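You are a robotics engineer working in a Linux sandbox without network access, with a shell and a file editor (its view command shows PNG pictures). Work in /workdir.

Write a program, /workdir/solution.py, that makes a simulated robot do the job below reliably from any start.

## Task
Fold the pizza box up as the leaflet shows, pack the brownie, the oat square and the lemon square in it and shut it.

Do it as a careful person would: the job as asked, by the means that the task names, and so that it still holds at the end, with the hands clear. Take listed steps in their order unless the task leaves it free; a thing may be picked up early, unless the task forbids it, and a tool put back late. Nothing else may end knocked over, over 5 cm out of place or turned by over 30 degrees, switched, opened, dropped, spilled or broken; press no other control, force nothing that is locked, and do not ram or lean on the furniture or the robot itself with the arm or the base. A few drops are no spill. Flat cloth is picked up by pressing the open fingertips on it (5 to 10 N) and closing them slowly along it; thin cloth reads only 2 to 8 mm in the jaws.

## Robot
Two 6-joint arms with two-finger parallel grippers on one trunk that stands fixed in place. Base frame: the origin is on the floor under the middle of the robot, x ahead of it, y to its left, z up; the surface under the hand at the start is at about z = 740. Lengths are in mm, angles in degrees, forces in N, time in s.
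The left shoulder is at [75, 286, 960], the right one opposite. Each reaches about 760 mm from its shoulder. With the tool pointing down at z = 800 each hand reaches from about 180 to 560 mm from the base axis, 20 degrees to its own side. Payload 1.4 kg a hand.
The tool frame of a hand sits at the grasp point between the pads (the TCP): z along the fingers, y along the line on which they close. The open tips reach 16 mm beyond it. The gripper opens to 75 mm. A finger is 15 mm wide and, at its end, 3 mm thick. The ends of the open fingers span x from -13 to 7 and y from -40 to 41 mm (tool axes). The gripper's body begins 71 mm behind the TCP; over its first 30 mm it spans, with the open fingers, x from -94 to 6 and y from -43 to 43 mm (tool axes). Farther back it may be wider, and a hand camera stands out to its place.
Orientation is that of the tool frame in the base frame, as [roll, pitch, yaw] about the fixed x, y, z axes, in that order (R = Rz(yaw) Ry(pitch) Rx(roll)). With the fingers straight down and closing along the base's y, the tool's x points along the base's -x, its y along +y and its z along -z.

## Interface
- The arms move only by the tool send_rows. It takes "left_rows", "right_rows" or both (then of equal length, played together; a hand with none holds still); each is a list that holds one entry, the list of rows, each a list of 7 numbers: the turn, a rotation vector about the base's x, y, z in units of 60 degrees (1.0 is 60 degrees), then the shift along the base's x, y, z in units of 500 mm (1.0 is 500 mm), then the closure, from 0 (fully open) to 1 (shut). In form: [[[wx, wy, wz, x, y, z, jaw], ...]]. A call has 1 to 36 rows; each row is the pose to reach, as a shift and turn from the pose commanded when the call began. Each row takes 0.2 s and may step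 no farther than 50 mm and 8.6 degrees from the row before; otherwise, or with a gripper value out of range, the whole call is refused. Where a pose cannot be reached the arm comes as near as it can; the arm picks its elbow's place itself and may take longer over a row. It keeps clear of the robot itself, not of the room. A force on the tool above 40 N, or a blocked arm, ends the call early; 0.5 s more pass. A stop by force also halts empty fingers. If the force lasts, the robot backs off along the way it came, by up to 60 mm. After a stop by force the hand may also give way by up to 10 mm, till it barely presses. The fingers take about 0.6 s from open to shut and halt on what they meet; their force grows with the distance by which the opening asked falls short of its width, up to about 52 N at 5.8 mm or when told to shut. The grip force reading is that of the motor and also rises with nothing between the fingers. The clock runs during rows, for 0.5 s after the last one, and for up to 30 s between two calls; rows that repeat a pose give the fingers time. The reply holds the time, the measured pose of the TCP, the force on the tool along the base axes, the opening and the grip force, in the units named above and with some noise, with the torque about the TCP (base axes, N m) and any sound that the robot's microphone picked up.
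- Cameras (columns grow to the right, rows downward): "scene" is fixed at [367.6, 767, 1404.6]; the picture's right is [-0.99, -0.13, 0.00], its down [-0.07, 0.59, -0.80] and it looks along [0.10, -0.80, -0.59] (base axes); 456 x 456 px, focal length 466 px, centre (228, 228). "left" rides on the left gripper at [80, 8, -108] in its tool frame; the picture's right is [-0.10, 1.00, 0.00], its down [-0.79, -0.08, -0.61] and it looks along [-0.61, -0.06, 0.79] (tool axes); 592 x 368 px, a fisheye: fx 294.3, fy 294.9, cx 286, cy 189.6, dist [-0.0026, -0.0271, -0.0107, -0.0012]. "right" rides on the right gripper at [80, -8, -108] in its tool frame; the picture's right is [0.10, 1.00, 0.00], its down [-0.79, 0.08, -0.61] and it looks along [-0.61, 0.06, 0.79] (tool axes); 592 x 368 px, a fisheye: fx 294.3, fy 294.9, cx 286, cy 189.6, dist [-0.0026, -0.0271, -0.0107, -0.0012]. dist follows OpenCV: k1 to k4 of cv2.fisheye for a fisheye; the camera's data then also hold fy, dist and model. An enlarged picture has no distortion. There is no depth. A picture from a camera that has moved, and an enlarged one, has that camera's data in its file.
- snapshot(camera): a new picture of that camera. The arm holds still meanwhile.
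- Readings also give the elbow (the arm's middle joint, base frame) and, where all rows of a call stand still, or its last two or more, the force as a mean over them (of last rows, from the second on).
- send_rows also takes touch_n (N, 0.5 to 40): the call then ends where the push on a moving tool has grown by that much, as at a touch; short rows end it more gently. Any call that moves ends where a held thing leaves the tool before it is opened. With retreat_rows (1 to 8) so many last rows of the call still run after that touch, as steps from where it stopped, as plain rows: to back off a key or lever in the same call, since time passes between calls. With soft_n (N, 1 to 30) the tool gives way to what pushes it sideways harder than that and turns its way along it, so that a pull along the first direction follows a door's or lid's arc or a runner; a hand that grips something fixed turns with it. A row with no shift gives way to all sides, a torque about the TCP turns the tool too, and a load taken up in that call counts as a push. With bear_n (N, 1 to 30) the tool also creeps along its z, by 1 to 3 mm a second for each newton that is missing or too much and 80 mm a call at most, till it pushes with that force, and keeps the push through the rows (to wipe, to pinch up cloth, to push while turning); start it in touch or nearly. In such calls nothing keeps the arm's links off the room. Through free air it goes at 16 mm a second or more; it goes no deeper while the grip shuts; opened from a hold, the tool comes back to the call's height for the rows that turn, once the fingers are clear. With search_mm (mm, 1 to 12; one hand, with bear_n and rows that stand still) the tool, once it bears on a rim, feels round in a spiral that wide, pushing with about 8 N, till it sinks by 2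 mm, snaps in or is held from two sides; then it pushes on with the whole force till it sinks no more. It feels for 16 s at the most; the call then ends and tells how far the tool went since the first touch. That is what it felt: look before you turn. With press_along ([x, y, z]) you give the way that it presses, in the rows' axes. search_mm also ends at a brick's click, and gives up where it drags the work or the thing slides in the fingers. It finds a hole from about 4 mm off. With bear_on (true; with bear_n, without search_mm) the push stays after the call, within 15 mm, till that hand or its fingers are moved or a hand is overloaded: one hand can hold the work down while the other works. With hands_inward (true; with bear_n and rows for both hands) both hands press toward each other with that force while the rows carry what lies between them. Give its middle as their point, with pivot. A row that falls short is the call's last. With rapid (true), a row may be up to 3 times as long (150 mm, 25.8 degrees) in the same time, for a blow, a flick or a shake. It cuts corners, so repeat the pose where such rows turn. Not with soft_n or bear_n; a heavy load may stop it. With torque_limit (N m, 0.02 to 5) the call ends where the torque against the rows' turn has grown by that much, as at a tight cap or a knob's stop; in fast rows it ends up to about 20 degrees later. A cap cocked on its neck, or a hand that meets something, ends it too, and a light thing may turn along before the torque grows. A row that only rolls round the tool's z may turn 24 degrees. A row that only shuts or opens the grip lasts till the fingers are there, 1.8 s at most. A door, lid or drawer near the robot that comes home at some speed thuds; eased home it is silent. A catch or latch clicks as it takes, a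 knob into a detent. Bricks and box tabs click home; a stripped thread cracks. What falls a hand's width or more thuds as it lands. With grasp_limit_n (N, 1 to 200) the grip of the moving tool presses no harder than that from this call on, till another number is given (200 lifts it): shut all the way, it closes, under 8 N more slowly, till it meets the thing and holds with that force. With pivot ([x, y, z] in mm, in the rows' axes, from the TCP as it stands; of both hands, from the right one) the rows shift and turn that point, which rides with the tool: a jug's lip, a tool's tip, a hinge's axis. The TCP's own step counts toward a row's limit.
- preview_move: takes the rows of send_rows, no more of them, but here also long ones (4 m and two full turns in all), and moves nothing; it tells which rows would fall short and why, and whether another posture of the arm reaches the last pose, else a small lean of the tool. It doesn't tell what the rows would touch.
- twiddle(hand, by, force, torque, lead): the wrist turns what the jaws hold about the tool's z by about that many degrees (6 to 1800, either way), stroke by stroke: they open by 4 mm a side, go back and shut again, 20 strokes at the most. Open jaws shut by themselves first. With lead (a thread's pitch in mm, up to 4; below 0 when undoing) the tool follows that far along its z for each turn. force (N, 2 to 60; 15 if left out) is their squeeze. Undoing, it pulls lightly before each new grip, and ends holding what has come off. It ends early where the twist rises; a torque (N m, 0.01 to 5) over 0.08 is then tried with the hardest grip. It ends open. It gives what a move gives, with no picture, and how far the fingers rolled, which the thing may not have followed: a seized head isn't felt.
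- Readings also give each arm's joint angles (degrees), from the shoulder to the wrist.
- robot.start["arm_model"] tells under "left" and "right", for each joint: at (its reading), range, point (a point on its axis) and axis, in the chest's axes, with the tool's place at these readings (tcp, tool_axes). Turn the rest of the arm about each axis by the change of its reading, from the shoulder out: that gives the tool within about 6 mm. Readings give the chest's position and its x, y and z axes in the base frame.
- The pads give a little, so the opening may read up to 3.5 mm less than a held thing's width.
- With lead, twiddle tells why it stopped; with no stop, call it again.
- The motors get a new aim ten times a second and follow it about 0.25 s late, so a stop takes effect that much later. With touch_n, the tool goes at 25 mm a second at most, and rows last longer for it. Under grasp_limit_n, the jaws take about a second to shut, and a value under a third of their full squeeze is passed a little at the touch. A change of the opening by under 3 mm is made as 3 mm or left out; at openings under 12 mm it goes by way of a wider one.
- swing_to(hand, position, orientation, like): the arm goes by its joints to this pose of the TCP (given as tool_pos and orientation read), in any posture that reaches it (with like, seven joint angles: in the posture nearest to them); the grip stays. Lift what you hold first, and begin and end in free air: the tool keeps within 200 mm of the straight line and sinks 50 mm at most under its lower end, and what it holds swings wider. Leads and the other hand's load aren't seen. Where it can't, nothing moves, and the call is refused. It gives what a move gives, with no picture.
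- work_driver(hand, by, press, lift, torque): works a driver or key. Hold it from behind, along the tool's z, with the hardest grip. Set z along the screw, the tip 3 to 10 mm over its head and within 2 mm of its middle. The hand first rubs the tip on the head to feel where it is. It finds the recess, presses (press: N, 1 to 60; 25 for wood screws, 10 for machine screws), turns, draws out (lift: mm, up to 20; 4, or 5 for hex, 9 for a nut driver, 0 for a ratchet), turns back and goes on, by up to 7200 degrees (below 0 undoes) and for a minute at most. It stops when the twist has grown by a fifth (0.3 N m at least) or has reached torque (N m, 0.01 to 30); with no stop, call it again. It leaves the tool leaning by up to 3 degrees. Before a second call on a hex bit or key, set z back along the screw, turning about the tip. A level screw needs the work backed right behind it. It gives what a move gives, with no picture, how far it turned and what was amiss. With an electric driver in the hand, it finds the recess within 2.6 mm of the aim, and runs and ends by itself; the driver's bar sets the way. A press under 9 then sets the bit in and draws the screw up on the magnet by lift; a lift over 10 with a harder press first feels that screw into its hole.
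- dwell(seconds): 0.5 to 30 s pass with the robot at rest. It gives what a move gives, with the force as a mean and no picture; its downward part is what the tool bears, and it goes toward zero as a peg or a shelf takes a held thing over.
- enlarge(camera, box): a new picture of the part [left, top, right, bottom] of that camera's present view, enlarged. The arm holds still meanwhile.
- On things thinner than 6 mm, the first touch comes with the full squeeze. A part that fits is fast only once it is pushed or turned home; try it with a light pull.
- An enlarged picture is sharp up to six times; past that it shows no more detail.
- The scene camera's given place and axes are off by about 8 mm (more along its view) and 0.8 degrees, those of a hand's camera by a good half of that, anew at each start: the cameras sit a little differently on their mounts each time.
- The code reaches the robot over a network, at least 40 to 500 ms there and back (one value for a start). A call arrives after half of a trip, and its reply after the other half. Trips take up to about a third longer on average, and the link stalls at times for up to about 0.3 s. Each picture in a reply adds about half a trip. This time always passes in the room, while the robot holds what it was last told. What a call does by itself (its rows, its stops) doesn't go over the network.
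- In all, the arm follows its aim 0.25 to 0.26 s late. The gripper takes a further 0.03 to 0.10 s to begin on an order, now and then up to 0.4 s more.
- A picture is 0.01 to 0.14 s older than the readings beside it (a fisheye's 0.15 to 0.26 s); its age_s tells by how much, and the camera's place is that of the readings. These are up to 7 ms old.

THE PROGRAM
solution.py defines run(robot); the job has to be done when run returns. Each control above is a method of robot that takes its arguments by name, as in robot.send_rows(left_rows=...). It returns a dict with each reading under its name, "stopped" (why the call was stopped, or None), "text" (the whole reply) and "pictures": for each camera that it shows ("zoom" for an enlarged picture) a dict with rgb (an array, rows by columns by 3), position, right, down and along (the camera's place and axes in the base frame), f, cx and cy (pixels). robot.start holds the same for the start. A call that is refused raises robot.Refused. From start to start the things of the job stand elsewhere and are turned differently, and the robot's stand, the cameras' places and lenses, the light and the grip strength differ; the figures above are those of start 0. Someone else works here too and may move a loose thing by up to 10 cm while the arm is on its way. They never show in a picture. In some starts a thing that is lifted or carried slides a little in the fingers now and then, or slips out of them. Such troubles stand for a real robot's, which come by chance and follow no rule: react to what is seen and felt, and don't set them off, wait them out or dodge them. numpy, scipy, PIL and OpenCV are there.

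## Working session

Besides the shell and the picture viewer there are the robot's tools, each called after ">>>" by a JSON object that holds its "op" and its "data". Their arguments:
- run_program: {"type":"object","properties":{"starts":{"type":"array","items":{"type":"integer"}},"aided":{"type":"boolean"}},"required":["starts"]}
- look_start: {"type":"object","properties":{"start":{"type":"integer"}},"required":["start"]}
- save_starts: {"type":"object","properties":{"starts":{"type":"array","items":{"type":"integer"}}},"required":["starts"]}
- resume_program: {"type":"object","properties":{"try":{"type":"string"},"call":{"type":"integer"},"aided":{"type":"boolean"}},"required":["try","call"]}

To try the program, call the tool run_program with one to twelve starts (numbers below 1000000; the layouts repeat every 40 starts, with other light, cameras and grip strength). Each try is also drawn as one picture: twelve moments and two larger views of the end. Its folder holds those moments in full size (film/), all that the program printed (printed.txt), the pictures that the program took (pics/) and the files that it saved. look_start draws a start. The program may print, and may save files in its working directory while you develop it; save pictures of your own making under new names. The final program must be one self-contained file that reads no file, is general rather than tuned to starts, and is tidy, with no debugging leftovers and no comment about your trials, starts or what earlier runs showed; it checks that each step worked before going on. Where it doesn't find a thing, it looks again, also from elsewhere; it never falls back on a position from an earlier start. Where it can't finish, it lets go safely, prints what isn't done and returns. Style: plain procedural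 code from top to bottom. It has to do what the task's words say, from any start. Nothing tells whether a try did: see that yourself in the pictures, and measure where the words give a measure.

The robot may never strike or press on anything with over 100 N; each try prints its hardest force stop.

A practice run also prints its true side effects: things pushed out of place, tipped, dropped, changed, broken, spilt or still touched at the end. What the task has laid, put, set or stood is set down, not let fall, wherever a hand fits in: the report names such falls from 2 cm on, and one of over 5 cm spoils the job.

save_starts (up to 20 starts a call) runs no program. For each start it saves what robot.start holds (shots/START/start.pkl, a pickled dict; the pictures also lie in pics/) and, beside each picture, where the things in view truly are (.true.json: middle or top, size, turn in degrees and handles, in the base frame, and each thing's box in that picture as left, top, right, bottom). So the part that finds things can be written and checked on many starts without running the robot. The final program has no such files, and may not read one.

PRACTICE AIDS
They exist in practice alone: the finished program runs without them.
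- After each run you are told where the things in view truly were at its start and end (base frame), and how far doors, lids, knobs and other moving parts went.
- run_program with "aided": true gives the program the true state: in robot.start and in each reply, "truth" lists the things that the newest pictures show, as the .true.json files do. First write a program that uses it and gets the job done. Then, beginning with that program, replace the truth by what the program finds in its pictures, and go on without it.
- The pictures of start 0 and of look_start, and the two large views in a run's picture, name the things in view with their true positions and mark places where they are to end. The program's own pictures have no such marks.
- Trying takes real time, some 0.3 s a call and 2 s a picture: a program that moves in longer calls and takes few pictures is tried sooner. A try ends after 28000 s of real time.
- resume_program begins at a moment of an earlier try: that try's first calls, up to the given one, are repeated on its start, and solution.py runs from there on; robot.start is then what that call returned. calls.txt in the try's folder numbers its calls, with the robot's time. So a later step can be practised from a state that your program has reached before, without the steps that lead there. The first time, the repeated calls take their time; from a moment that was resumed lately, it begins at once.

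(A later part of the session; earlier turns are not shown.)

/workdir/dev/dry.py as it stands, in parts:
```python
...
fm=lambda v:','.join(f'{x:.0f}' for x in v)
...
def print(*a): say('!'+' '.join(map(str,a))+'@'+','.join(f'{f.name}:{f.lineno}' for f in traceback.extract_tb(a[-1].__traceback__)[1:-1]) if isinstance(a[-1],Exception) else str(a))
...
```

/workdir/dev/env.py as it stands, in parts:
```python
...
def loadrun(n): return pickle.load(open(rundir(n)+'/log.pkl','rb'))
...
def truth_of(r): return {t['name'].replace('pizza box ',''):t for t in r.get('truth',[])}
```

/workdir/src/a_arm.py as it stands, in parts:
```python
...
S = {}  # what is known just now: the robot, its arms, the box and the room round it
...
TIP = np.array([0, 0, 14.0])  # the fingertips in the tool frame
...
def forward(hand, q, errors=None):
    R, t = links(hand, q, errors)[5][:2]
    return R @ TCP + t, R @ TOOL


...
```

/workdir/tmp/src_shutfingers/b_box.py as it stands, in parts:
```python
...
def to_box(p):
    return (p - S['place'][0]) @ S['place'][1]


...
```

```bash
cd /workdir && cat src/g_run.py src/z_dev.py; cat dev/sum2.py dev/det.sh | head -80
```

```text
# ---------------------------------------------------------------- the job

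def station(x, nearest, farthest=1000, sideways=(60, 150), yaw=-90):
    """A good place for the box: about x ahead of the robot, and within these distances of the table's edge."""
    return np.clip(x, S['edge'] + nearest, S['edge'] + farthest), np.clip(S['place'][0][1], *sideways), yaw


def fold_sides():
    for name in SIDE.values():
        fold_flap(name + ' side', station(400, 140, 235))


def fold_ears():
    for sy, sx in product(SIDE, SIDE):
        fold_ear(sx, sy, station(400, 140, 240, (70, 130), -99))


def fold_front_wall():
    fold_front(station(400, 140, sideways=(100, 150)))


def fold_lid_flaps():
    for name in ('lid flap', 'right lid wing', 'left lid wing'):
        fold_flap(name, station(255, -20, sideways=(130, 250)))


STEPS = [('finding the box', survey), ('folding the sides up', fold_sides), ('folding the ears in', fold_ears),
         ('locking the front wall', fold_front_wall), ("creasing the lid's wings and flap", fold_lid_flaps),
         ('raising the back wall and the lid', lambda: raise_lid(station(365, 100))),
         ('packing the cakes', lambda: pack_cakes(station(365, 100))),
         ('shutting the lid', lambda: shut_lid(station(365, 150)))]


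def run(robot):
    S.update(robot=robot, reply=robot.start, errors={hand: ERRORS for hand in HANDS}, things=[], clicks=0, margin=6,
             angles={name: 0 for name in PANELS}, place=placed(360, 130, -90))
    for hand in HANDS:
        take_over(hand, 75)
    for n, (_, step) in enumerate(STEPS):
        try:
            step()
        except Unfinished as reason:
            print('Stopped because %s. Not done: %s.' % (reason, ', '.join(name for name, _ in STEPS[n:])))
            break
    recover()
    for hand in HANDS:
        attempt(park, hand)


# ---- dev only
import pickle,time,traceback
np.set_printoptions(precision=1,suppress=True,linewidth=170)
TMAX=9999;LOG=[];OUT=[];TRUTH={};RESUME=None;FIX=True;SEEN={};VIEWS=[];FIRST=0;LAST=99;NOW=[0];MARK=[]
def say(*a):
    OUT.append(' '.join(str(x) for x in a));open('out.txt','a').write(OUT[-1]+'\n')
def print(*a): say(len(LOG),'PRINT',*a)
def note(r):
    TRUTH.update({t['name'].replace('pizza box ',''):t for t in r.get('truth',[])})
class Spy:
    def __init__(s,r): s.r=r;s.start=r.start;s.Refused=r.Refused
    def __getattr__(s,n):
        def f(**k):
            if LOG and LOG[-1][2] is None: LOG[-1][2]=state()
            r=getattr(s.r,n)(**k);q=dict(r)
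            if r.get('pictures'): q['pictures']={c:dict(p,rgb=cv2.imencode('.png',p['rgb'])[1]) for c,p in r['pictures'].items()}
            LOG.append([n,q,None]);note(r)
            lines=[l for l in r['text'].split('\n') if l and not l.startswith(('left_','right_','chest','time','left joints','right joints','stops so'))]
            if n in('send_rows','swing_to') and lines: say('!!',len(LOG),' '.join(lines)[:170])
            return r
        return f
def state(): return dict({k:(type(v)(v) if isinstance(v,(dict,list)) else v) for k,v in S.items() if k not in('robot','things','reply')},step=NOW[0])
def true_angles(): return {n:t['now'] for n,t in TRUTH.items() if 'now' in t}
def ab(n): return ''.join(w[0] for w in n.split())
def tr():
    b=TRUTH.get('pizza box')
    if not b: return ''
    return f"{b['centre'][0]:.0f},{b['centre'][1]:.0f},{b['yaw']:.0f}"+(f" t{b['tilt']:.0f} " if b.get('tilt') else ' ')+' '.join(ab(n)+f"{a:.0f}" for n,a in sorted(true_angles().items()) if (abs(a-SEEN.get(n,0))>1.5) and not SEEN.update({n:a}))
fm=lambda v:','.join(f'{x:.0f}' for x in v)
def rep(tag,*hs):
    t=''
    for h in hs:
        p,R=forward(h,true_joints(h));g,GR=forward(h,S[h]['aim']);off=S[h]['off'];BR=S['place'][1]
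        t+=f" {h[0]} {fm(to_box(g+GR@off))} e{fm((p+R@off-g-GR@off)@BR)} F{fm(pushing(h)@BR)} w{opening(h):.1f}"
    say(len(LOG),str(tag)+t,'|',tr())
def true_spot():
    b=TRUTH['pizza box'];return np.array([*b['centre'][:2],b['yaw']])+S.get('gauge',0)
def wrap(name):
    def deco(f):
        old=globals()[name];globals()[name]=lambda *a,**k:f(old,*a,**k)
    return deco
@wrap('follow')
def _(old,*a,**k):
    if LOG: LOG[-1][2]=state()
    old(*a,**k)
@wrap('move_hands')
def _(old,ways,*a,**k):
    old(ways,*a,**k);rep('  .',*ways)
@wrap('snapshot')
def _(old,hand):
    v=old(hand);v['call']=len(LOG);return v
@wrap('locate')
def _(old,view,choices=()):
    VIEWS.append(dict(kind='locate',call=view['call'],state=state(),choices=choices,truth=dict(TRUTH)))
    place,angles,q=old(view,choices)
    if not TRUTH: say(len(LOG),'look',view['hand'][0],f'q{q:.2f}',fm(spot_of(place)),' '.join(f'{ab(n)}{angles[n]:.0f}' for o in choices for n in o[0]));return place,angles,q
    d=spot_of(place)-true_spot();T=true_angles();asked=[n for o in choices for n in o[0]]
    bad=norm(d[:2])>7 or abs(d[2])>3 or q<=.5 or any(abs(angles[n]-T.get(n,0))>(5 if n not in('wall top','inner wall') else 12) for n in asked)
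    say(len(LOG),'look'+' BAD'*int(bad),view['hand'][0],f'q{q:.2f} d{fm(d)}',' '.join(f'{ab(n)}{angles[n]:.0f}/{T.get(n,0):.0f}' for n in PANELS if n in asked or abs(angles[n]-T.get(n,0))>5),'|',tr())
    if FIX:
        if bad: place,q=placed(*true_spot()),1
        angles={n:T.get(n,0) if bad or abs(a-T.get(n,0))>6 else a for n,a in angles.items()}
        if T.get('inner wall',0)>80 and T.get('wall top',0)>74 and T['front wall']>86: angles.update(LATCHED)
    return place,angles,q
@wrap('approach')
def _(old,hand,k):
    before=S['place'];st=None
    try: old(hand,k);verdict='ok'
    except Setback as e:
        if 'moved' not in str(e): raise
        verdict='moved'
    VIEWS.append(dict(kind='glance',call=len(LOG),state=dict(state(),place=before),truth=dict(TRUTH)))
    if not TRUTH: 
        say(len(LOG),'glance',hand[0],verdict,fm(spot_of(S['place'])-spot_of(before)))
    else:
        d=spot_of(S['place'])-true_spot();say(len(LOG),'glance',hand[0],verdict,'before',fm(spot_of(before)-true_spot()),'after',fm(d))
        if FIX:
            if norm(spot_of(before)-true_spot())<14 and norm(d)>7: S['place']=before
            verdict='moved' if norm(spot_of(before)-true_spot())>14 else 'ok'
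    if verdict=='moved': raise Setback('the box has moved')
@wrap('map_table')
def _(old,views):
    old(views)
    if TRUTH: S['gauge']=spot_of(S['place'])-true_spot()
    say(len(LOG),'survey',[int(100*v['quality']) for v in views],'gauge',S.get('gauge'),'edge',S['edge'],TRUTH.get('carbon cartridge',{}).get('centre',[0])[0]-164,fm(spot_of(S['place'])))
    cv2.imwrite('map.png',np.dstack([np.clip(d*4,0,255) for d,_ in S['things'][:3]]).astype('u1')[::-1,::-1])
@wrap('arrange')
def _(old,ideal,planner,*a):
    t=time.process_time();sc=[]
    def pl(*a):
        p=planner(*a);sc.append(p[0]);return p
    if LOG: MARK.append(len(LOG))
    if S['reply']['time']>TMAX: raise Unfinished('dev time limit')
    say(len(LOG),'=>',planner.__name__,*[x for x in a if not hasattr(x,'shape')])
    p=old(ideal,pl,*a);say(len(LOG),'planned',p[0] if isinstance(p[0],str) else 'both',f'score {sc[-1]:.0f} n{len(sc)} cpu{time.process_time()-t:.0f} t{S["reply"]["time"]:.0f}',fm(spot_of(S['place'])));return p
@wrap('drag')
def _(old,target):
    say(len(LOG),'drag',fm(spot_of(S['place'])),'->',fm(target));old(target)
def true_cakes():
    C=[(np.array([*TRUTH[n]['centre'][:2],TRUTH[n]['foot_top_z'][1]])+[*S['gauge'][:2],0],TRUTH[n]['yaw']) for n in('brownie','oat square','lemon square')]
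    return sorted([c for c in C if abs(to_box(c[0])[:2]).max()>80],key=lambda c:norm(c[0]-S['place'][0]))
if 'cakes_in' not in globals():
    def cakes_in(views): return true_cakes()
    def cake_at(view,p): return min(norm(c[0]-p) for c in true_cakes())<14
@wrap('views_on')
def _(old,*a):
    V=old(*a);VIEWS.append(dict(kind='cakes',calls=[v['call'] for v in V],state=state(),truth=dict(TRUTH)));return V
@wrap('cake_at')
def _(old,view,p):
    VIEWS.append(dict(kind='cake',call=view['call'],at=p,state=state(),truth=dict(TRUTH)));return old(view,p)
EARLY=False
def early_cakes():
    S['packed']=[]
    for c in find_cakes():
        p=plan_cake(*c)
        if p[0]>0: attempt(lambda:(travel(p[1],on_box(p[2])[0],wait=1),cake_at(snapshot(p[1]),c[0])))
def main():
    for n,(name,step) in enumerate(STEPS):
        if FIRST<=n<=LAST:
            NOW[0]=n;say(len(LOG),'=====',name,f'cpu{time.process_time():.0f}');step();dump()
            if n==0 and EARLY: early_cakes()
    recover()
    for hand in HANDS: attempt(park,hand)
def stamp(r): return (r['time'],tuple(r['left_tool_pos']),tuple(r['right_tool_pos'])) if 'time' in r else r.get('stamp') or tuple(np.r_[[np.r_[p['position'],p['along']] for p in r.get('pictures',{}).values()]].ravel().round(4))
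def dump():
    pickle.dump([stamp(x[1]) for x in LOG],open('times.pkl','wb'))
    if LOG: LOG[-1][2]=state()
    pickle.dump(LOG,open('log.pkl','wb'));pickle.dump(VIEWS,open('views.pkl','wb'))
    pickle.dump({k:v for k,v in S.items() if k!='robot'},open('state.pkl','wb'))
def run(robot):
    global FIRST,RESUME
    open('out.txt','w').close()
    S.update(robot=Spy(robot), reply=robot.start, errors={hand: ERRORS for hand in HANDS}, things=[],clicks=0,margin=6,angles={name: 0 for name in PANELS}, place=placed(360, 130, -90))
    if robot.start.get('time',1)>0:
        import glob,os
        for d in sorted(glob.glob('/workdir/runs/*/times.pkl'))[::-1]:
            hit=[i+1 for i,k in enumerate(pickle.load(open(d,'rb'))) if k==stamp(robot.start)]
            if hit: RESUME=(d.split('/')[-2],hit[0]);break
        say('resume',RESUME)
    if RESUME:
        d=f'/workdir/runs/{RESUME[0]}/';L=pickle.load(open(d+'log.pkl','rb'))[:RESUME[1]];S.update(pickle.load(open(d+'state.pkl','rb')))
        for t,r,st in L:
            LOG.append([t,dict({k:v for k,v in r.items() if k!='pictures'},stamp=stamp(r)),st]);note(r)
            if 'left_tool_pos' in r: S['reply']=r
        S.update(st);FIRST=FIRST or S.pop('step')
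    else:
        note(robot.start)
        for hand in HANDS: take_over(hand,75)
    try: main()
    except Exception as e: say(traceback.format_exc()[-700:])
    finally: say(len(LOG),'end',f't{S["reply"]["time"]:.0f} cpu{time.process_time():.0f}',tr());dump()
#!/usr/bin/env python3
# very compact: sum2.py RUN first-last [starts]
import sys,glob,re
a,b=map(int,sys.argv[2].split('-'))
for d in sorted(glob.glob('/workdir/runs/%s_*'%sys.argv[1])):
    if sys.argv[3:] and d.split('start')[1] not in sys.argv[3:]: continue
    o=['['+d.split('_')[-1][5:]+']'];step=-1;names='finding,folding the s,folding the e,locking,creasing,raising,packing,shutting'.split(',')
    for l in open(d+'/out.txt'):
        w=l.split()
        if len(w)<2 or w[1]=='.': continue
        if w[1]=='=====':
            step=[i for i,n in enumerate(names) if n in l][0]
            if a<=step<=b: o.append(f'|{step}@{w[0]}')
        if not a<=step<=b: continue
        if w[1]=='planned': o.append(w[0]+w[2][0]+('' if float(w[4])>10 else '('+w[4]+')'))
        elif w[1]=='drag': o.append('D')
        elif w[1]=='look':
            p=re.findall(r' ([a-z]+)(-?\d+)(?:/(-?\d+))?',' '+' '.join(x for x in l.split('|')[0].split()[3:] if x[0] not in 'qd'))
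            o.append(('BAD'+w[4][2:]+w[5] if 'BAD' in l else '')+('{'+','.join(n+(c if c and abs(int(c)-int(e))<5 else e+('/'+c if c else '')) for n,e,c in p)+'}' if p else ''))
        elif w[1]=='glance':
            if w[3]!='ok': o.append('MOVED')
        elif w[1]=='PRINT': o.append(w[0]+'!'+('40N' if 'force on' in l else ' '.join(w[3:12])))
        elif w[0]=='!!':
            if 'click' in l: o.append('click'*l.count('click'))
        elif w[1]=='end': o.append(' '.join(w[:4]))
        elif 'Error' in l or 'Unfinished:' in l: o.append(l.strip()[-70:])
    print(' '.join(x for x in o if x))
#!/bin/bash
# det.sh RUN_startN a b
awk -v a=$2 -v b=$3 '{n=($1=="!!")?$2:$1} n>=a&&n<=b' /workdir/runs/$1/out.txt | grep -v -E "glance . ok|=>|PRINT" | sed 's/  \. / /; s/(the readings are.*//' | cut -c1-${4:-130}
```

```bash
cd /workdir && python3 dev/sum2.py 061 2-4 | cut -c1-900
```

```text
[1] |2@173 D 180l {ls83,lfe31} 193l BAD.81d-0,-0,-0{ls80,lfe98/87} 205r {rs83,rfe3} D 225r {rs72,rfe55} 237r BAD.86d-1,1,1{rs74,rfe95/85} 249l {ls79,lbe84} 262r {rs79,rbe83} 275l BAD.85d-3,-1,1{rs66/79,rbe4/88} |3@288 288l {fw18,wt1,iw0} 296r 305!the inner wall is not down BAD.76d-1,-2,0{fw51,wt22/49,iw29/40,rs77/85} D D 325r BAD.84d-0,-3,1{fw52,wt31/49,iw41/65} 341r clickclick |4@358 D 366l {lf10/5} 376l {lf30} 394l {lf30} 401l {lf30} D 415l {lf30} 422l {lf30} D D 443l {lf30} 450l {lf30} D 464l {lf30} 471l {lf30} D 485l {lf30} 492l {lf30} D 506l {lf30} 513l 516!40N {lf30} <run_path>.Unfinished: the lid flap does not stay folded 521 end t1299 cpu430
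[10] |2@159 159l {ls84,lfe33} 172l BAD.82d0,1,-0{ls77,lfe98/85} 184r 189!the arm would meet the robot's body {rs84,rfe-9} D 202r {rs84,rfe48} 214r {rs79,rfe86} 226l {ls78,lbe87} D 247r {rs81,rbe88} |3@259 259l {fw19,wt0,iw-0,ls78/85} 266r {fw90,wt84/76,iw96/102} 282r clickclick |4@299 D 307l BAD.87d1,1,-1{lf0/6} 317l BAD.87d-0,1,-1{lf39/34} 335l {lf34} D 349l {lf39/34} D 363l {lf34} 370l {lf35} D 384l BAD.55d5,2,-2{lf48/35} D 398l {lf36} 405l 409!40N {lf36} D 421l {lf36} 428l {lf36} D 442l 446!40N {lf37} D 458l {lf36} 465l {lf36} <run_path>.Unfinished: the lid flap does not stay folded 472 end t1231 cpu147
[20] |2@172 D 179l {ls83,lfe33} 193l BAD.82d1,1,0{ls77,lfe98/85} 205r {rs83,rfe48} 218r {rs79,rfe85} 230l {ls78,lbe85} 243l {ls79,lbe90} 255r {rs78,rbe84} 268r {rs80,rbe88} |3@280 280l {fw18,wt1,iw0} 287l 297!the inner wall is not down BAD.74d-1,0,1{fw51,wt22/52,iw29/35} D 309r clickclick |4@325 D 333l {lf0} 343l BAD.87d1,1,1{lf-2/3} 353l {lf38/33} 371l {lf34} D 385l {lf39} 392l {lf41} D D D 420l {lf44} 427l {lf54} 434l {lf74} 441l BAD.85d2,-0,1{lf89/95} 448l {rlw10} D 465l BAD.66d1,-0,0{rlw23/40} 483l BAD.50d1,-0,0{rlw56} 490l {llw9} 500l {llw40} 518l {llw59}
[24] |2@183 183l BAD.79d1,1,-0{ls78,lfe96/86} D 204r {rs83,rfe18} 216r {rs80,rfe78} 228r BAD.88d1,-1,0{rs76,rfe101/90} 240l {ls77,lbe83} 253r {rs78,rbe88} |3@266 D 273l BAD.83d0,-2,1{fw11/16,wt0,iw5/0,lbe83/76} D 288r 298!the inner wall is not down BAD.81d0,-1,0{fw51,wt14/51,iw17/2} 303r 315!the inner wall is not down BAD.60d1,-6,2{fw51,wt19/29,iw24/1,rs75/67,rfe90/79} D 329r 339!the inner wall is not down BAD.69d-0,-1,0{fw51,wt29/54,iw39/2,rs67/83,rfe80/89} 344r 358!the inner wall is not down BAD.68d1,-5,1{fw51,wt20/27,iw25/1,rs73/67,rfe89/80} 365r 375!the inner wall is not down BAD.60d-3,7,-1{fw51,wt17/51,iw23/2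,rs72/83,rfe80/89} D 388r 401!the inner wall is not down BAD.62d2,2,-0{fw51,wt26,iw41/2,rs83/67,rfe89/73} <run_path>.Unfinished: the front wall does not lock 408 end t1043 cpu140
[27] |2@154 D 161l {ls83,lfe18} 174l BAD.72d-1,0,-1{ls83,lfe96/56} 186l BAD.74d-1,-0,-1{ls78,lfe98/85} D 206r {rs84,rfe23} 218r {rs81,rfe85} 230l {ls80,lbe85} D 251r {rs80,rbe82} |3@263 263l {fw16,wt0,iw0} D 277r clickclick |4@293 D 301l {lf-2/3} 311l {lf31} 329l {lf31} D 343l {lf32} 350l {lf32} D 364l {lf32} 371l BAD.85d-0,1,-0{lf37/32} D 385l {lf33} 392l {lf33} D 406l {lf33} 413l {lf33} D 427l 430!40N {lf33} 435l 438!40N {lf33} 443l BAD.86d-0,0,-1{lf39/33} <run_path>.Unfinished: the lid flap does not stay folded 450 end t1132 cpu133
[3] |2@159 D 166l {ls85,lfe28} 179l BAD.76d-1,0,-0{ls84,lfe96/83,rs85/79} D 199r {rs84,rfe11} 211r {rs85,rfe72} 223r {rs80,rfe87} 235l {ls80,lbe89} D 256l {rs78,rbe87} |3@269 269l {fw18,wt1,iw-0} 277r BAD.75d2,1,-0{fw51,wt18/49,iw24/66} 293r 300!the arm would meet the robot's body BAD.82d-2,-0,-0{fw51,wt31/49,iw41/66} D 313r clickclick |4@329 D 337l {lf8} 347l {lf34} 365l {lf37} D 380l {lf39} 388l {lf58} D 403l {lf76} 411l {lf98} 418l {rlw11} 428l {rlw36} 442l {rlw57} 449l 453!40N {llw1} 458l {llw42} 476l {llw60}
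[34] |2@153 D 160l {ls84,lfe38} 173l BAD.80d1,1,-0{ls79,lfe96/89} 185r {rs81,rfe48} 198r BAD.89d-1,-0,0{rs79,rfe94/88} 210l {ls80,lbe84} 223r {rs78,rbe82} |3@236 236l {fw18,wt1,iw0} D 250r 259!the inner wall is not down BAD.77d-1,1,-0{fw51,wt18/50,iw23/38} D D D D D <run_path>.Unfinished: the arms do not reach the box 300 end t875 cpu907
[36] |2@139 139l {ls85,lfe34} 152l {ls85,lfe67} 164l {ls81,lfe86} D 184r {rs84,rfe82} 196l {ls80,lbe84} D 217r {rs83,rbe84} |3@229 229l {fw16,wt0,iw-0,lbe85/79} D 243r clickclick |4@259 D 267l {lf4} 277l {lf31} 295l {lf31} 302l {lf31} D 316l {lf31} 323l {lf31} D 337l {lf31} 344l {lf31} D 358l {lf31} 365l {lf31} D 379l {lf31} 386l {lf31} D 400l {lf31} 407l {lf31} <run_path>.Unfinished: the lid flap does not stay folded 414 end t1052 cpu126
[39] |2@161 D 168l {ls84,lfe8} 181l {ls84,lfe21} 193l {ls84,lfe40,rs85/79} 205l {ls83,lfe87,rs85/79} D 225r {rs83,rfe49} 237r BAD.85d-1,1,0{rs76,rfe97/85} 249l {ls80,lbe85} D 270r(9) {rs78,rbe83} |3@282 282l {fw16,wt0,iw0,ls78/85} D 296r BAD.80d-0,-3,-0{fw52,wt34,iw53/70} 312r {fw52,wt45/35,iw63/70} 329r {fw52,wt44/35,iw63/71,rs78/84} 350r {fw52,wt46/38,iw64/71,rs76/84} 371r {fw52,wt46/40,iw65/71} D 396r {fw52,wt46/40,iw65/71} <run_path>.Unfinished: the front wall does not lock 412 end t1050 cpu133
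[6] |2@155 155l {ls84,lfe36} 168l {ls78,lfe84} D 188r {rs85,rfe59} 200r {rs80,rfe86} 212l {ls78,lbe85} 225r {rs82,rbe87} |3@238 238l {fw15,wt0,iw0,lbe87/78} D D {lfe79/84} 259r clickclick |4@275 D 283l {lf9} 293l {lf40} 311l BAD.44d22,0,-0{lf82/41} D 325l {lf44} 332l {lf57} D 346l {lf75} 353l {lf96} 360l {rlw10} 370l {rlw39} 384l {rlw59} 391l {llw10} 401l {llw38} 419l {llw58}
```

```bash
cd /workdir && bash dev/det.sh 061_start36 270 320 150 | head -50
```

```text
270  l 0,300,2 e-1,4,2 F1,0,-16 w50.7 | 258,167,-89 
271  l 0,279,3 e-2,4,1 F-0,-1,-14 w38.4 | 259,167,-89 lf2
272  l 0,278,3 e0,5,2 F-0,-2,-13 w38.4 | 259,167,-89 
273  l 0,277,3 e-2,0,-2 F0,0,-10 w14.0 | 261,168,-89 lf4
274  l 0,277,3 e-4,6,1 F-0,-2,-9 w50.6 | 261,168,-89 
275  l 0,255,62 e-1,-2,-5 F-1,-0,4 w75.0 | 249,167,-89 
277 look l q0.87 d-1,0,-0 lf2/4 | 249,167,-89 
277 planned left score 24 n1 cpu1 t705 249,167,-89
280  l 0,300,2 e-1,4,2 F1,0,-18 w50.6 | 249,167,-89 
281  l 0,279,3 e0,4,3 F-0,-1,-16 w38.4 | 249,167,-89 lf6
282  l 0,278,3 e-2,4,2 F-0,-2,-15 w38.4 | 249,167,-89 
283  l 0,277,3 e-1,4,3 F1,1,-12 w35.5 | 248,167,-89 lf38
284  l 0,277,3 e-2,2,1 F-0,-0,-9 w51.0 | 248,167,-89 lf13
285  l 0,277,3 e-2,7,1 F0,-0,-16 w51.5 | 248,167,-89 lf11
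286  l 0,278,3 e-2,5,3 F0,-2,-16 w35.8 | 248,168,-89 
287  l 0,277,3 e-1,4,3 F1,3,-12 w34.7 | 248,167,-89 lf58
288  l 0,277,3 e-0,3,2 F-1,-3,-5 w50.2 | 248,167,-89 lf25
289  l 0,277,3 e-2,6,0 F0,-0,-16 w50.8 | 248,167,-89 lf15
290  l 0,278,3 e-2,5,3 F0,-2,-16 w34.1 | 248,168,-89 
291  l 0,277,3 e-1,4,3 F1,3,-12 w32.8 | 248,168,-89 lf67
292  l 0,277,3 e-2,2,1 F-0,-1,-6 w50.3 | 249,168,-89 lf31
293  l 0,255,62 e1,0,-4 F-1,0,3 w74.8 | 245,168,-89 
295 look l q0.86 d1,1,0 lf34/31 | 245,168,-89 
295 planned left score 24 n1 cpu1 t751 247,169,-89
298  l 0,244,3 e-3,6,3 F0,-2,-9 w48.8 | 231,165,-88 
299  l 0,244,3 e-2,5,2 F1,1,-11 w37.1 | 229,165,-88 
300  l 0,244,47 e-1,1,0 F-1,-2,4 w75.0 | 229,165,-88 
302 look l q0.81 d2,1,0 lf34/31 | 229,165,-88 
302 planned left score 24 n1 cpu1 t768 232,166,-88
305  l 0,244,3 e-1,6,3 F0,-1,-9 w47.6 | 212,163,-87 lf55
306  l 0,244,3 e-1,5,2 F1,1,-12 w37.3 | 202,162,-87 lf31
307  l 0,244,47 e-0,0,-1 F-1,-3,7 w75.0 | 202,162,-87 
309 look l q0.83 d3,2,0 lf33/31 | 202,162,-87 
309 drag 206,163,-87 -> 255,167,-90
312  l 77,0,29 e-2,-1,-2 F0,-0,-5 w2.1 | 202,165,-87 
313  l 76,45,29 e-3,-3,-2 F-0,1,-0 w2.0 | 251,168,-89 
314  l 76,44,83 e-1,1,-0 F-1,1,5 w30.0 | 251,168,-89 
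316 look l q0.57 d-1,3,-0  | 251,168,-89 
316 planned left score 24 n2 cpu4 t802 252,171,-89
319  l 0,244,3 e-2,8,4 F0,-2,-8 w48.8 | 238,167,-89 
320  l 0,244,3 e-2,3,2 F2,2,-12 w36.0 | 233,167,-88 
```

```bash
cd /workdir && bash dev/det.sh 061_start6 155 238 130 | head -70
```

```text
155 look l q0.73 d-0,1,0 rs85/85 rfe-3/-10 rbe-2/-11 | 330,233,-103 
155 ===== folding the ears in cpu42
155 planned left score 16 n8 cpu2 t369 330,232,-103
159  r -0,66,3 e-2,-3,3 F-2,0,-10 w0.0 | 330,233,-103 
162  l -65,-79,28 e9,-19,2 F-2,2,-2 w34.3 | 338,242,-109 lfe71 ls92
163  l -75,-59,24 e16,-40,8 F-3,4,-7 w13.5 | 339,243,-110 lfe67
164  l -76,-116,74 e0,-0,1 F0,0,2 w48.1 | 339,243,-110 lfe36 ls84
166  r -1,66,73 e1,2,-3 F3,-1,3 w0.0 | 339,243,-110 
168 look r q0.87 d1,1,-0 ls83/84 lfe35/36 | 339,243,-110 
168 planned left score 19 n1 cpu1 t403 340,242,-110
171  r -0,45,3 e-3,8,2 F-2,-1,-9 w0.0 | 339,244,-110 
174  l -65,-78,28 e-0,-2,1 F-0,1,1 w34.1 | 339,245,-111 lfe130 ls91
175  l -76,-59,24 e1,-10,1 F-0,1,-1 w13.0 | 339,244,-111 lfe163 ls83
176  l -76,-116,74 e0,0,1 F0,0,2 w48.9 | 339,245,-111 lfe84 ls78
178  r -1,47,73 e-0,5,-1 F1,0,1 w0.0 | 339,245,-111 
180 look r q0.86 d1,1,0 ls78/78 lfe82/84 | 339,245,-111 
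180 drag 340,244,-111 -> 355,205,-99
184  l -82,0,28 e1,-0,1 F1,-0,-5 w2.1 | 339,244,-111 
185  l -49,11,28 e-1,-1,1 F1,1,-3 w2.1 | 353,207,-99 
186  l -59,9,82 e-1,1,-1 F-1,-0,4 w30.2 | 353,207,-99 
188 look l q0.89 d-0,1,-0  | 353,207,-99 
188 planned right score 14 n3 cpu6 t449 353,206,-99
191  l -30,66,3 e-1,2,1 F1,1,-24 w0.0 | 353,207,-99 
194  r 64,-79,27 e-9,-9,10 F1,3,-2 w41.1 | 353,207,-99 rfe89 rs92
195  r 74,-59,24 e-7,-26,15 F1,4,-1 w13.3 | 352,209,-101 rfe116
196  r 74,-116,72 e2,-1,-2 F0,0,2 w48.1 | 352,209,-101 rfe59 rs85
198  l -28,66,73 e1,1,1 F0,0,1 w0.0 | 352,209,-101 
200 look l q0.86 d-1,1,1 rs86/85 rfe62/59 | 352,209,-101 
200 planned right score 30 n1 cpu1 t479 352,208,-100
203  l -30,66,3 e-5,6,1 F2,1,-24 w0.0 | 350,206,-100 
206  r 63,-78,26 e3,-2,3 F-0,1,-0 w33.8 | 350,206,-100 rfe130 rs90
207  r 75,-59,23 e3,-5,-4 F0,1,2 w13.0 | 350,206,-100 rfe167 rs80
208  r 74,-116,72 e2,3,-4 F1,0,3 w48.1 | 350,206,-100 rfe86
210  l -30,67,73 e1,1,2 F0,0,0 w0.0 | 349,205,-100 
212 look l q0.89 d-1,-0,-0 rs81/80 rfe87/86 | 349,205,-100 
212 planned left score 32 n1 cpu1 t508 349,203,-100
216  r 30,-45,3 e-6,-5,4 F-2,0,-14 w0.0 | 349,205,-100 
219  l -67,68,30 e-1,-1,-1 F-0,-0,-0 w34.3 | 349,205,-100 lbe128
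220  l -77,48,25 e1,8,2 F-0,-1,0 w13.8 | 349,205,-100 lbe164 ls83
221  l -78,105,76 e-1,-2,1 F0,0,2 w48.6 | 349,205,-100 lbe85 ls78
223  r 28,-44,73 e-2,0,1 F1,-0,3 w0.0 | 349,205,-100 
225 look r q0.87 d0,1,-1 ls78/78 lbe87/85 | 349,205,-100 
225 planned right score 19 n1 cpu1 t542 350,205,-101
229  l -30,-45,3 e-2,1,2 F2,1,-26 w0.0 | 349,205,-100 
232  r 66,73,29 e-1,0,3 F0,-0,-0 w34.3 | 349,205,-100 rbe124 rs84
233  r 76,53,24 e1,6,-1 F0,-1,2 w13.0 | 349,205,-100 rbe164
234  r 76,110,75 e-0,1,-1 F1,-1,2 w48.4 | 349,205,-100 rbe87 rs82
236  l -28,-45,73 e2,1,1 F-1,-0,2 w0.0 | 349,205,-100 
238 look l q0.87 d-1,1,-0 rs83/82 rbe87/87 | 349,205,-100 
238 ===== locking the front wall cpu64
238 planned left score 21 n1 cpu1 t580 349,204,-100
```

```bash
cd /workdir && ls runs/061_start6 runs/061_start6/film | head -40; cat dev/env.py | head -60; cat dev/ang.py
```

```text
runs/061_start6:
calls.txt
film
film.png
log.pkl
map.png
out.txt
pics
printed.txt
solution.py
state.pkl
times.pkl
views.pkl

runs/061_start6/film:
00_0s.png
01_37s.png
02_77s.png
03_137s.png
04_196s.png
05_283s.png
06_399s.png
07_551s.png
08_764s.png
09_903s.png
10_1057s.png
11_1233s.png
import pickle,glob,sys,time,numpy as np
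exec(''.join(open(f).read() for f in sorted(glob.glob('/workdir/src/[a-y]_*.py'))))
np.set_printoptions(precision=1,suppress=True,linewidth=170)
fm=lambda v:','.join(f'{x:.0f}' for x in v)
def ab(n): return ''.join(w[0] for w in n.split())
def rundir(n): return sorted(glob.glob('/workdir/runs/%s*'%n))[-1]
def loadrun(n): return pickle.load(open(rundir(n)+'/log.pkl','rb'))
def pic_view(LOG,n):
    """view of the snapshot that was call n"""
    r=LOG[n-1][1];h=list(r['pictures'])[0];p=dict(r['pictures'][h]);p['rgb']=cv2.imdecode(p['rgb'],1)
    S['reply']=[x[1] for x in LOG[:n] if 'left_tool_pos' in x[1]][-1];v=view_of(h,p);v['rgb']=p['rgb'];return v
def truth_of(r): return {t['name'].replace('pizza box ',''):t for t in r.get('truth',[])}
#!/usr/bin/env python3
import pickle,sys,glob,os
d=sorted(glob.glob('/workdir/runs/%s*'%sys.argv[1]))[-1];L=pickle.load(open(d+'/log.pkl','rb'));a,b=int(sys.argv[2]),int(sys.argv[3])
names=sys.argv[4].split(',');T={}
for i,(n,r,st) in enumerate(L):
    for t in r.get('truth',[]):
        if 'now' in t: T[''.join(w[0] for w in t['name'].split()[2:])]=t['now']
        if t['name']=='pizza box': B=t
    if a<=i+1<=b: print(i+1,' '.join(f"{k}{T.get(k)}" for k in names),B['centre'],B['yaw'],B['tilt'],r.get('right_tool_pos'),r.get('right_force'))
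```

```bash
cd /workdir && cp -r src tmp/src_ctx12 && cat > tmp/t_tip.py <<'E'
exec(open('dev/env.py').read())
for st,c in ((6,238),(36,229),(24,273),(27,263),(3,269),(20,280),(10,259),(1,288),(34,236),(39,282)):
    L=loadrun('061_start%d'%st) if st not in(1,3) else pickle.load(open('/workdir/runs/061_start%d/log.pkl'%st,'rb'))
    o=[]
    for i in range(c,c+8):
        n,r,s=L[i]
        if n!='send_rows':continue
        S.update(s);T=truth_of(r)
        if S['left']['w']==0:
            p,R=forward('left',S['left']['aim']);R=S['place'][1].T@R
            o.append(f"{i+1}: tip {fm(to_box(p+S['place'][1]@R@TIP))} lean {np.degrees(np.arcsin(-R[1,2])):.0f} u {R[1,0]:.1f} lbe {T.get('left back ear',{}).get('now')}")
    print(st,' | '.join(o))
E
python3 tmp/t_tip.py 2>&1 | cut -c1-220; cat dev/dry.py | head -70
```

```text
6 241: tip -78,-15,14 lean 25 u -0.9 lbe 80.9 | 242: tip -78,-44,57 lean -20 u -0.9 lbe 80.2
36 232: tip -78,-15,14 lean 25 u -0.9 lbe 82.2 | 233: tip -78,-44,57 lean -20 u -0.9 lbe 81.7
24 276: tip -78,-15,14 lean 25 u -0.9 lbe 78.4 | 277: tip -78,-44,57 lean -20 u -0.9 lbe 77.6
27 266: tip -78,-15,14 lean 25 u -0.9 lbe 84.6 | 267: tip -78,-44,57 lean -20 u -0.9 lbe 84.0
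3 273: tip 78,-15,14 lean 15 u -1.0 lbe 88.6 | 274: tip 78,-44,57 lean -30 u -0.9 lbe 88.6
20 283: tip -78,-15,14 lean 15 u -1.0 lbe 89.7 | 284: tip -78,-44,57 lean -30 u -0.9 lbe 89.7
10 262: tip -78,-15,14 lean 15 u -1.0 lbe 86.7 | 263: tip -78,-44,57 lean -30 u -0.9 lbe 86.7 | 267: tip 0,30,68 lean -0 u -0.9 lbe 86.7
1 292: tip -78,-15,14 lean 15 u -1.0 lbe 83.7 | 293: tip -78,-44,57 lean -30 u -0.9 lbe 83.7
34 239: tip -78,-15,14 lean 15 u -1.0 lbe 83.7 | 240: tip -78,-44,57 lean -30 u -0.9 lbe 83.7
39 285: tip -78,-15,14 lean 25 u -0.9 lbe 84.0 | 286: tip -78,-44,57 lean -20 u -0.9 lbe 83.3
#!/usr/bin/env python3
# dry run of the whole job on layouts with an ideal robot: dry.py [-v] [first-last steps] layouts...
import os,sys,glob,pickle,time,traceback
os.environ['OMP_NUM_THREADS']=os.environ['OPENBLAS_NUM_THREADS']='1'
exec(''.join(open(f).read() for f in sorted(glob.glob('/workdir/src/[a-y]_*.py'))))
LAY=pickle.load(open('/workdir/tmp/lay.pkl','rb'));args=sys.argv[1:];V='-v' in args;args=[a for a in args if a!='-v']
fm=lambda v:','.join(f'{x:.0f}' for x in v)
def wrap(name):
    def deco(f):
        old=globals()[name];globals()[name]=lambda *a,**k:f(old,*a,**k)
    return deco
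OUT=[];T=[0];TAG=['']
def say(x): OUT.append(x)
def send(jobs,**k):
    for h,rows in jobs.items(): S[h].update(sent=rows[-1,:6],w=rows[-1,6]);T[0]+=(1+.2*len(rows))/len(jobs)
def true_joints(h): return S[h]['aim']
def fingertips(h): p,R=forward(h,S[h]['aim']);return p+R@TIP
def pushing(h): return np.zeros(3)
def opening(h): return dict(tip_tray=2.5,roll_over=9,sweep_lid=9,holding_cake=41,drag=2.5,ratchet=38).get(sys._getframe(1).f_code.co_name,S[h]['w'])
@wrap('follow')
def _(old,jobs,*a,**k):
    for h,(Q,W,push) in jobs.items():
        B=balls(h,Q,np.array(W,float));a_=apart(B,arm_now(OTHER[h])).min();r=min(room(B).min(),off_body(h,aimed_balls(h,Q,np.array(W,float),push)).min())
        who=[f.name for f in traceback.extract_stack()[2:] if f.name not in('_','<lambda>','attempt','move','work','move_hands')][-2:]
        if a_<12 or r<0: say(f"?{'.'.join(who)}:{h[0]} room{r:.0f} apart{a_:.0f}")
    old(jobs,*a,**k)
def snapshot(h): T[0]+=1
def locate(v,choices): return S['place'],S['angles'],1
def approach(h,k): travel(h,on_box([k])[0],wait=1)
def print(*a): say('!'+' '.join(map(str,a))+'@'+','.join(f'{f.name}:{f.lineno}' for f in traceback.extract_tb(a[-1].__traceback__)[1:-1]) if isinstance(a[-1],Exception) else str(a))
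def recover(): pass
def swing_true(h): pass
@wrap('ratchet')
def _(old,h,g,*a): old(h,g,*a);S['angles'][TAG[0]]=37
@wrap('stroke')
def _(old,h,g,a,b): old(h,g,a,b);S['angles'][TAG[0]]=.6*(b-16.5)
@wrap('sweep_ear')
def _(old,sx,sy,*a): old(sx,sy,*a);S['angles'][ear_name(sx,sy)]=87
@wrap('tip_tray')
def _(old,*a): old(*a);S['angles']['front wall']=15
@wrap('roll_over')
def _(old,*a): old(*a);S['angles'].update(LATCHED);S['clicks']+=2;S["clicks"]+=2
@wrap('drag')
def _(old,t): old(t);say('drag>'+fm(spot_of(S['place'])))
@wrap('arrange')
def _(old,ideal,planner,*a):
    if a and isinstance(a[0],str): TAG[0]=a[0]
    sc=[]
    def pl(*a):
        p=planner(*a);sc.append(p[0]);return p
    try: p=old(ideal,pl,*a)
    except Unfinished: say(f'{planner.__name__} best {max(sc):.0f} of {len(sc)}');raise
    sc.append(max(sc) if len(sc)>=60 else sc[-1])
    if V or len(sc)>5 or sc[-1]<10: say(f"{planner.__name__[5:]}{'' if not a or hasattr(a[0],'shape') else a}:{p[0][0] if isinstance(p[0],str) else 'b'}{sc[-1]:.0f}/n{len(sc)}")
    return p
@wrap('swing_lid')
def _(old,*a): old(*a);S['angles'].update({'back wall':87,'lid':71})
def cakes_in(v): return sorted([(np.array([*L[n]['centre'][:2],771.]),L[n]['yaw']) for n in('brownie','oat square','lemon square')],key=lambda c:norm(c[0]-S['place'][0]))[len(S['packed']):]
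def cake_at(*a): return True
def world():
    b=L['pizza box'];S['place']=placed(*b['centre'][:2],b['yaw']);x,y=GRID[...,0],GRID[...,1]
    if 'carbon cartridge' in L: c=np.array(L['carbon cartridge']['centre'][:2])
    else:
        n,k=[(n,k) for n,k in(('mineral cartridge',85),('sediment cartridge',170)) if n in L][0];c=np.array(L[n]['centre'][:2])-[k,0]
    S['edge']=e=c[0]-164;C=np.array([L[n]['centre'][:2] for n in('brownie','oat square','lemon square')]);u=np.linalg.svd(C-C.mean(0))[2][0];d=GRID[...,:2]-C.mean(0)
    board=(abs(d@u)<138)&(abs(d@[-u[1],u[0]])<58);cart=np.min([np.hypot(x-c[0]-k,y-c[1]) for k in(0,85,170)],0)<21
    tall=((x>e+560)&(y<c[1]-290))|((x>e+390)&(abs(y-c[1])<50))
    S['things']=[(distances(board|cart|tall),772),(distances(cart|tall),845),(distances(tall),940),(distances(tall&(x>e+520)),1000)]
first,last=map(int,args.pop(0).split('-')) if '-' in args[0] else (1,9)
for s in map(int,args):
```

```bash
cd /workdir && cat src/d_look.py
```

```text
# ---------------------------------------------------------------- looking round

LEANS = np.array([turn(UP, a) @ turn(Y_AXIS, lean) @ turn(UP, spin - a) @ DOWN for lean in (0, 15, 28, 40, 50)
                  for a in (range(0, 360, 30) if lean else [0]) for spin in range(0, 360, 30)])
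GAZE = np.array([-0.37, 0, 0.929])  # in the tool frame: the middle of what the camera sees past the fingers
GRID = np.dstack([*(np.mgrid[:MAP_SHAPE[0], :MAP_SHAPE[1]] * CELL + MAP_CORNER[:, None, None]), np.full(MAP_SHAPE, TABLE)])


def snapshot(hand):
    return view_of(hand, call('snapshot', camera=hand)['pictures'][hand])


def viewpoints(hand, target, distance, points):
    """Safe poses that aim the camera at a target: joint angles, slant of the gaze and which points it sees."""
    lens, (c, C) = S['cameras'][hand]
    eye = target - distance * LEANS @ GAZE
    Q, margin = backward(hand, eye - LEANS @ c, LEANS)
    R, eye, Q = LEANS[margin > 5], eye[margin > 5], Q[margin > 5]
    B = balls(hand, Q, 75)
    safe = np.min([room(B), off_card(B), off_body(hand, aimed_balls(hand, Q, 75)), apart(B, arm_now(OTHER[hand])) - 12], 0) > 18
    R, eye, Q = R[safe], eye[safe, None], Q[safe]
    U = project(lens, (eye, R @ C), points)
    across, row = abs(U[..., 0] - 286), U[..., 1]
    free = (row < 145) | ((across < 55) & (row < 265)) | (across > row - 60)
    return Q, np.degrees(np.arccos(-(R @ GAZE)[:, 2])), in_picture(U) & free & ~behind_chest(eye, points)


def go_and_see(hand, q):
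    p, R = forward(hand, q)
    travel(hand, pose(p + R @ TIP, R, 75), wait=2)
    return snapshot(hand)


def rim_points(names):
    frames = panel_frames(S['angles'])
    return from_box(np.vstack([np.c_[RIMS[name][::2, :2], 0 * RIMS[name][::2, 0]] @ frames[name][0].T + frames[name][1]
                               for name in names]))


def look(choices=(), names=('floor',), slant=0, only=None):
    """Find the box anew, with these panels in view; from other places too, if the first picture is not clear."""
    names, tried = descendants([name for options in choices for name in options[0]]) or names, []
    hand = only or min(HANDS, key=lambda hand: norm(fingertips(hand) - S['place'][0]))
    for n in range(6):
        if not only:
            hand = OTHER[hand] if n in (2, 4) else hand
            attempt(park, OTHER[hand])
        wanted = rim_points(names)
        points, target = np.vstack([wanted, rim_points(PANELS)]), (wanted.min(0) + wanted.max(0)) / 2
        Q, slants, seen = (np.concatenate(part) for part in zip(
            *[viewpoints(hand, target, distance + 25 * n, points) for distance in (250, 310)]))
        if not len(Q):
            continue
        score = (seen[:, :len(wanted)].mean(1) + 0.6 * seen[:, len(wanted):].mean(1) - 0.008 * abs(slants - slant)
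                 - 0.12 * abs(Q - S[hand]['aim']).max(1) - sum(norm(Q - q) < 0.6 for q in tried))
        tried.append(Q[score.argmax()])
        try:
            place, angles, quality = locate(go_and_see(hand, tried[-1]), choices)
        except Setback:
            recover()
            continue
        if quality > 0.5:
            moved = norm(place[0] - S['place'][0]) > 45
            S['place'], S['angles'] = place, angles
            if not moved:
                return
    raise Unfinished('the box cannot be seen')


def approach(hand, waypoint):
    """Go to a waypoint over the box, and check from there that the box still lies where it did."""
    travel(hand, on_box([waypoint])[0], wait=1)
    view = snapshot(hand)
    place, _, agreeing, quality = fit(view, S['place'], S['angles'], PANELS, reaches=(6, 3, 2.5), shift=2)
    if quality < 0.25 and len(agreeing['U']) / max(quality, 1e-3) > 70:
        raise Setback('the box has moved')
    if quality > 0.5:
        S['place'] = placed(*spot_of(place))


def distances(taken):
    return cv2.distanceTransform((~taken).astype('u1'), cv2.DIST_L2, 5) * CELL


def under_box(margin):
    return cKDTree(from_box(card_points(S['angles']))[:, :2]).query(
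        GRID[..., :2], distance_upper_bound=margin)[0] < margin


def map_table(views):
    """Map the table's front edge and what stands on it: low to the right of the box, higher to the left and behind."""
    seen, green, P = np.zeros(MAP_SHAPE), np.zeros(MAP_SHAPE), GRID.reshape(-1, 3)
    for view in views:
        eye = camera(view)
        U = project(view['lens'], eye, P)
        visible = in_picture(U) & (norm(P - eye[0]) < 750)
        visible[visible] = ~behind_arms(view['arms'], eye[0], P[visible])
        seen += visible.reshape(MAP_SHAPE)
        green += (visible & (sample(view['table'], U) > 0.7)).reshape(MAP_SHAPE)
    green = cv2.morphologyEx((green > 0.3 * seen).astype('u1'), cv2.MORPH_OPEN, np.ones((4, 4))) > 0
    x, y = GRID[..., 0], GRID[..., 1] - S['place'][0][1]
    columns = green.any(0) & (abs(y[0]) < 420)
    S['edge'] = np.percentile(x[green.argmax(0), 0][columns], 30) - CELL / 2
    taken = ~green & ~under_box(11) & (x > S['edge'] + 25)
    taken = cv2.morphologyEx(taken.astype('u1'), cv2.MORPH_OPEN, np.ones((4, 4))) > 0
    S['things'] = [(distances(taken), 772), (distances(taken & (y > 0)), 845),
                   (distances(taken & (y > 60) & (x > S['edge'] + 390)), 940), (distances(taken & (x > S['edge'] + 520)), 1000)]


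def survey_poses(hand, dice):
    """Poses, as unlike each other as can be, from which the camera sees much of the flat blank."""
    points, options = rim_points(PANELS), []
    for _ in range(8):
        target = from_box([dice.uniform(-60, 60) - 25 * SIGN[hand], dice.uniform(-70, 230), 0])
        Q, slants, seen = viewpoints(hand, target, dice.uniform(230, 330), points)
        options.append(Q[(seen.mean(1) > 0.5) & (slants < 48)])
    options, chosen, route = np.vstack(options), [S[hand]['aim']], [S[hand]['aim']]
    for _ in range(10):
        chosen.append(options[norm((options[:, None] - chosen) * [2, 2, 2, 1, 1.3, 0.8]).min(1).argmax()])
    chosen = chosen[1:]
    while chosen:
        route.append(chosen.pop(int(abs(np.array(chosen) - route[-1]).max(1).argmin())))
    return route[1:]


def match_blank(view, far, slack):
    place = search([view], S['place'], S['angles'], PANELS, far, 0.4 * far) if far else S['place']
    _, _, view['edges'], view['quality'] = fit(view, place, S['angles'], PANELS, slack=slack, reaches=(20, 12, 7, 4, 2.5))


def survey():
    """Find the flat blank, calibrate both arms on pictures of it and map the table."""
    views = [view_of(hand, S['robot'].start['pictures'][hand]) for hand in HANDS]
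    S['cameras'] = {view['hand']: (view['lens'], view['mount']) for view in views}
    dice = np.random.default_rng(0)
    for _ in range(3):
        S['place'] = search(views[-4:], S['place'], S['angles'], PANELS, 200, 60)
        unknown = ~under_box(45)
        S['things'] = [(distances(unknown & (GRID[..., 1] < S['place'][0][1])), 790),
                       (distances(unknown & (GRID[..., 1] > S['place'][0][1])), 850),
                       (distances(unknown & (GRID[..., 0] > np.where(GRID[..., 1] > S['place'][0][1], 520, 660))), 1000)]
        views = []
        for hand in HANDS:
            attempt(park, OTHER[hand])
            for q in survey_poses(hand, dice):
                attempt(lambda: views.append(go_and_see(hand, q)))
        attempt(lambda: views.append(go_and_see('right', backward('right', np.array([370, -200, 985]), DOWN)[0])))
        for far, slack in ((54, 20), (0, 5)):
            for view in views:
                match_blank(view, far, slack)
            good = [view for view in views if view['quality'] > 0.55]
            S['place'], S['errors'] = calibrate(good)
        sound = [view['hand'] for view in good if np.std(misfit(
            view, camera(view), S['place'], panel_frames({}), view['edges'])) < 2.5]
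        if min(sound.count(hand) for hand in HANDS) >= 8:
            for hand in HANDS:
                S[hand]['aim'] = true_joints(hand)
            map_table(views)
            return
        S['errors'] = {hand: ERRORS for hand in HANDS}
    raise Unfinished('the flat box cannot be found')
```

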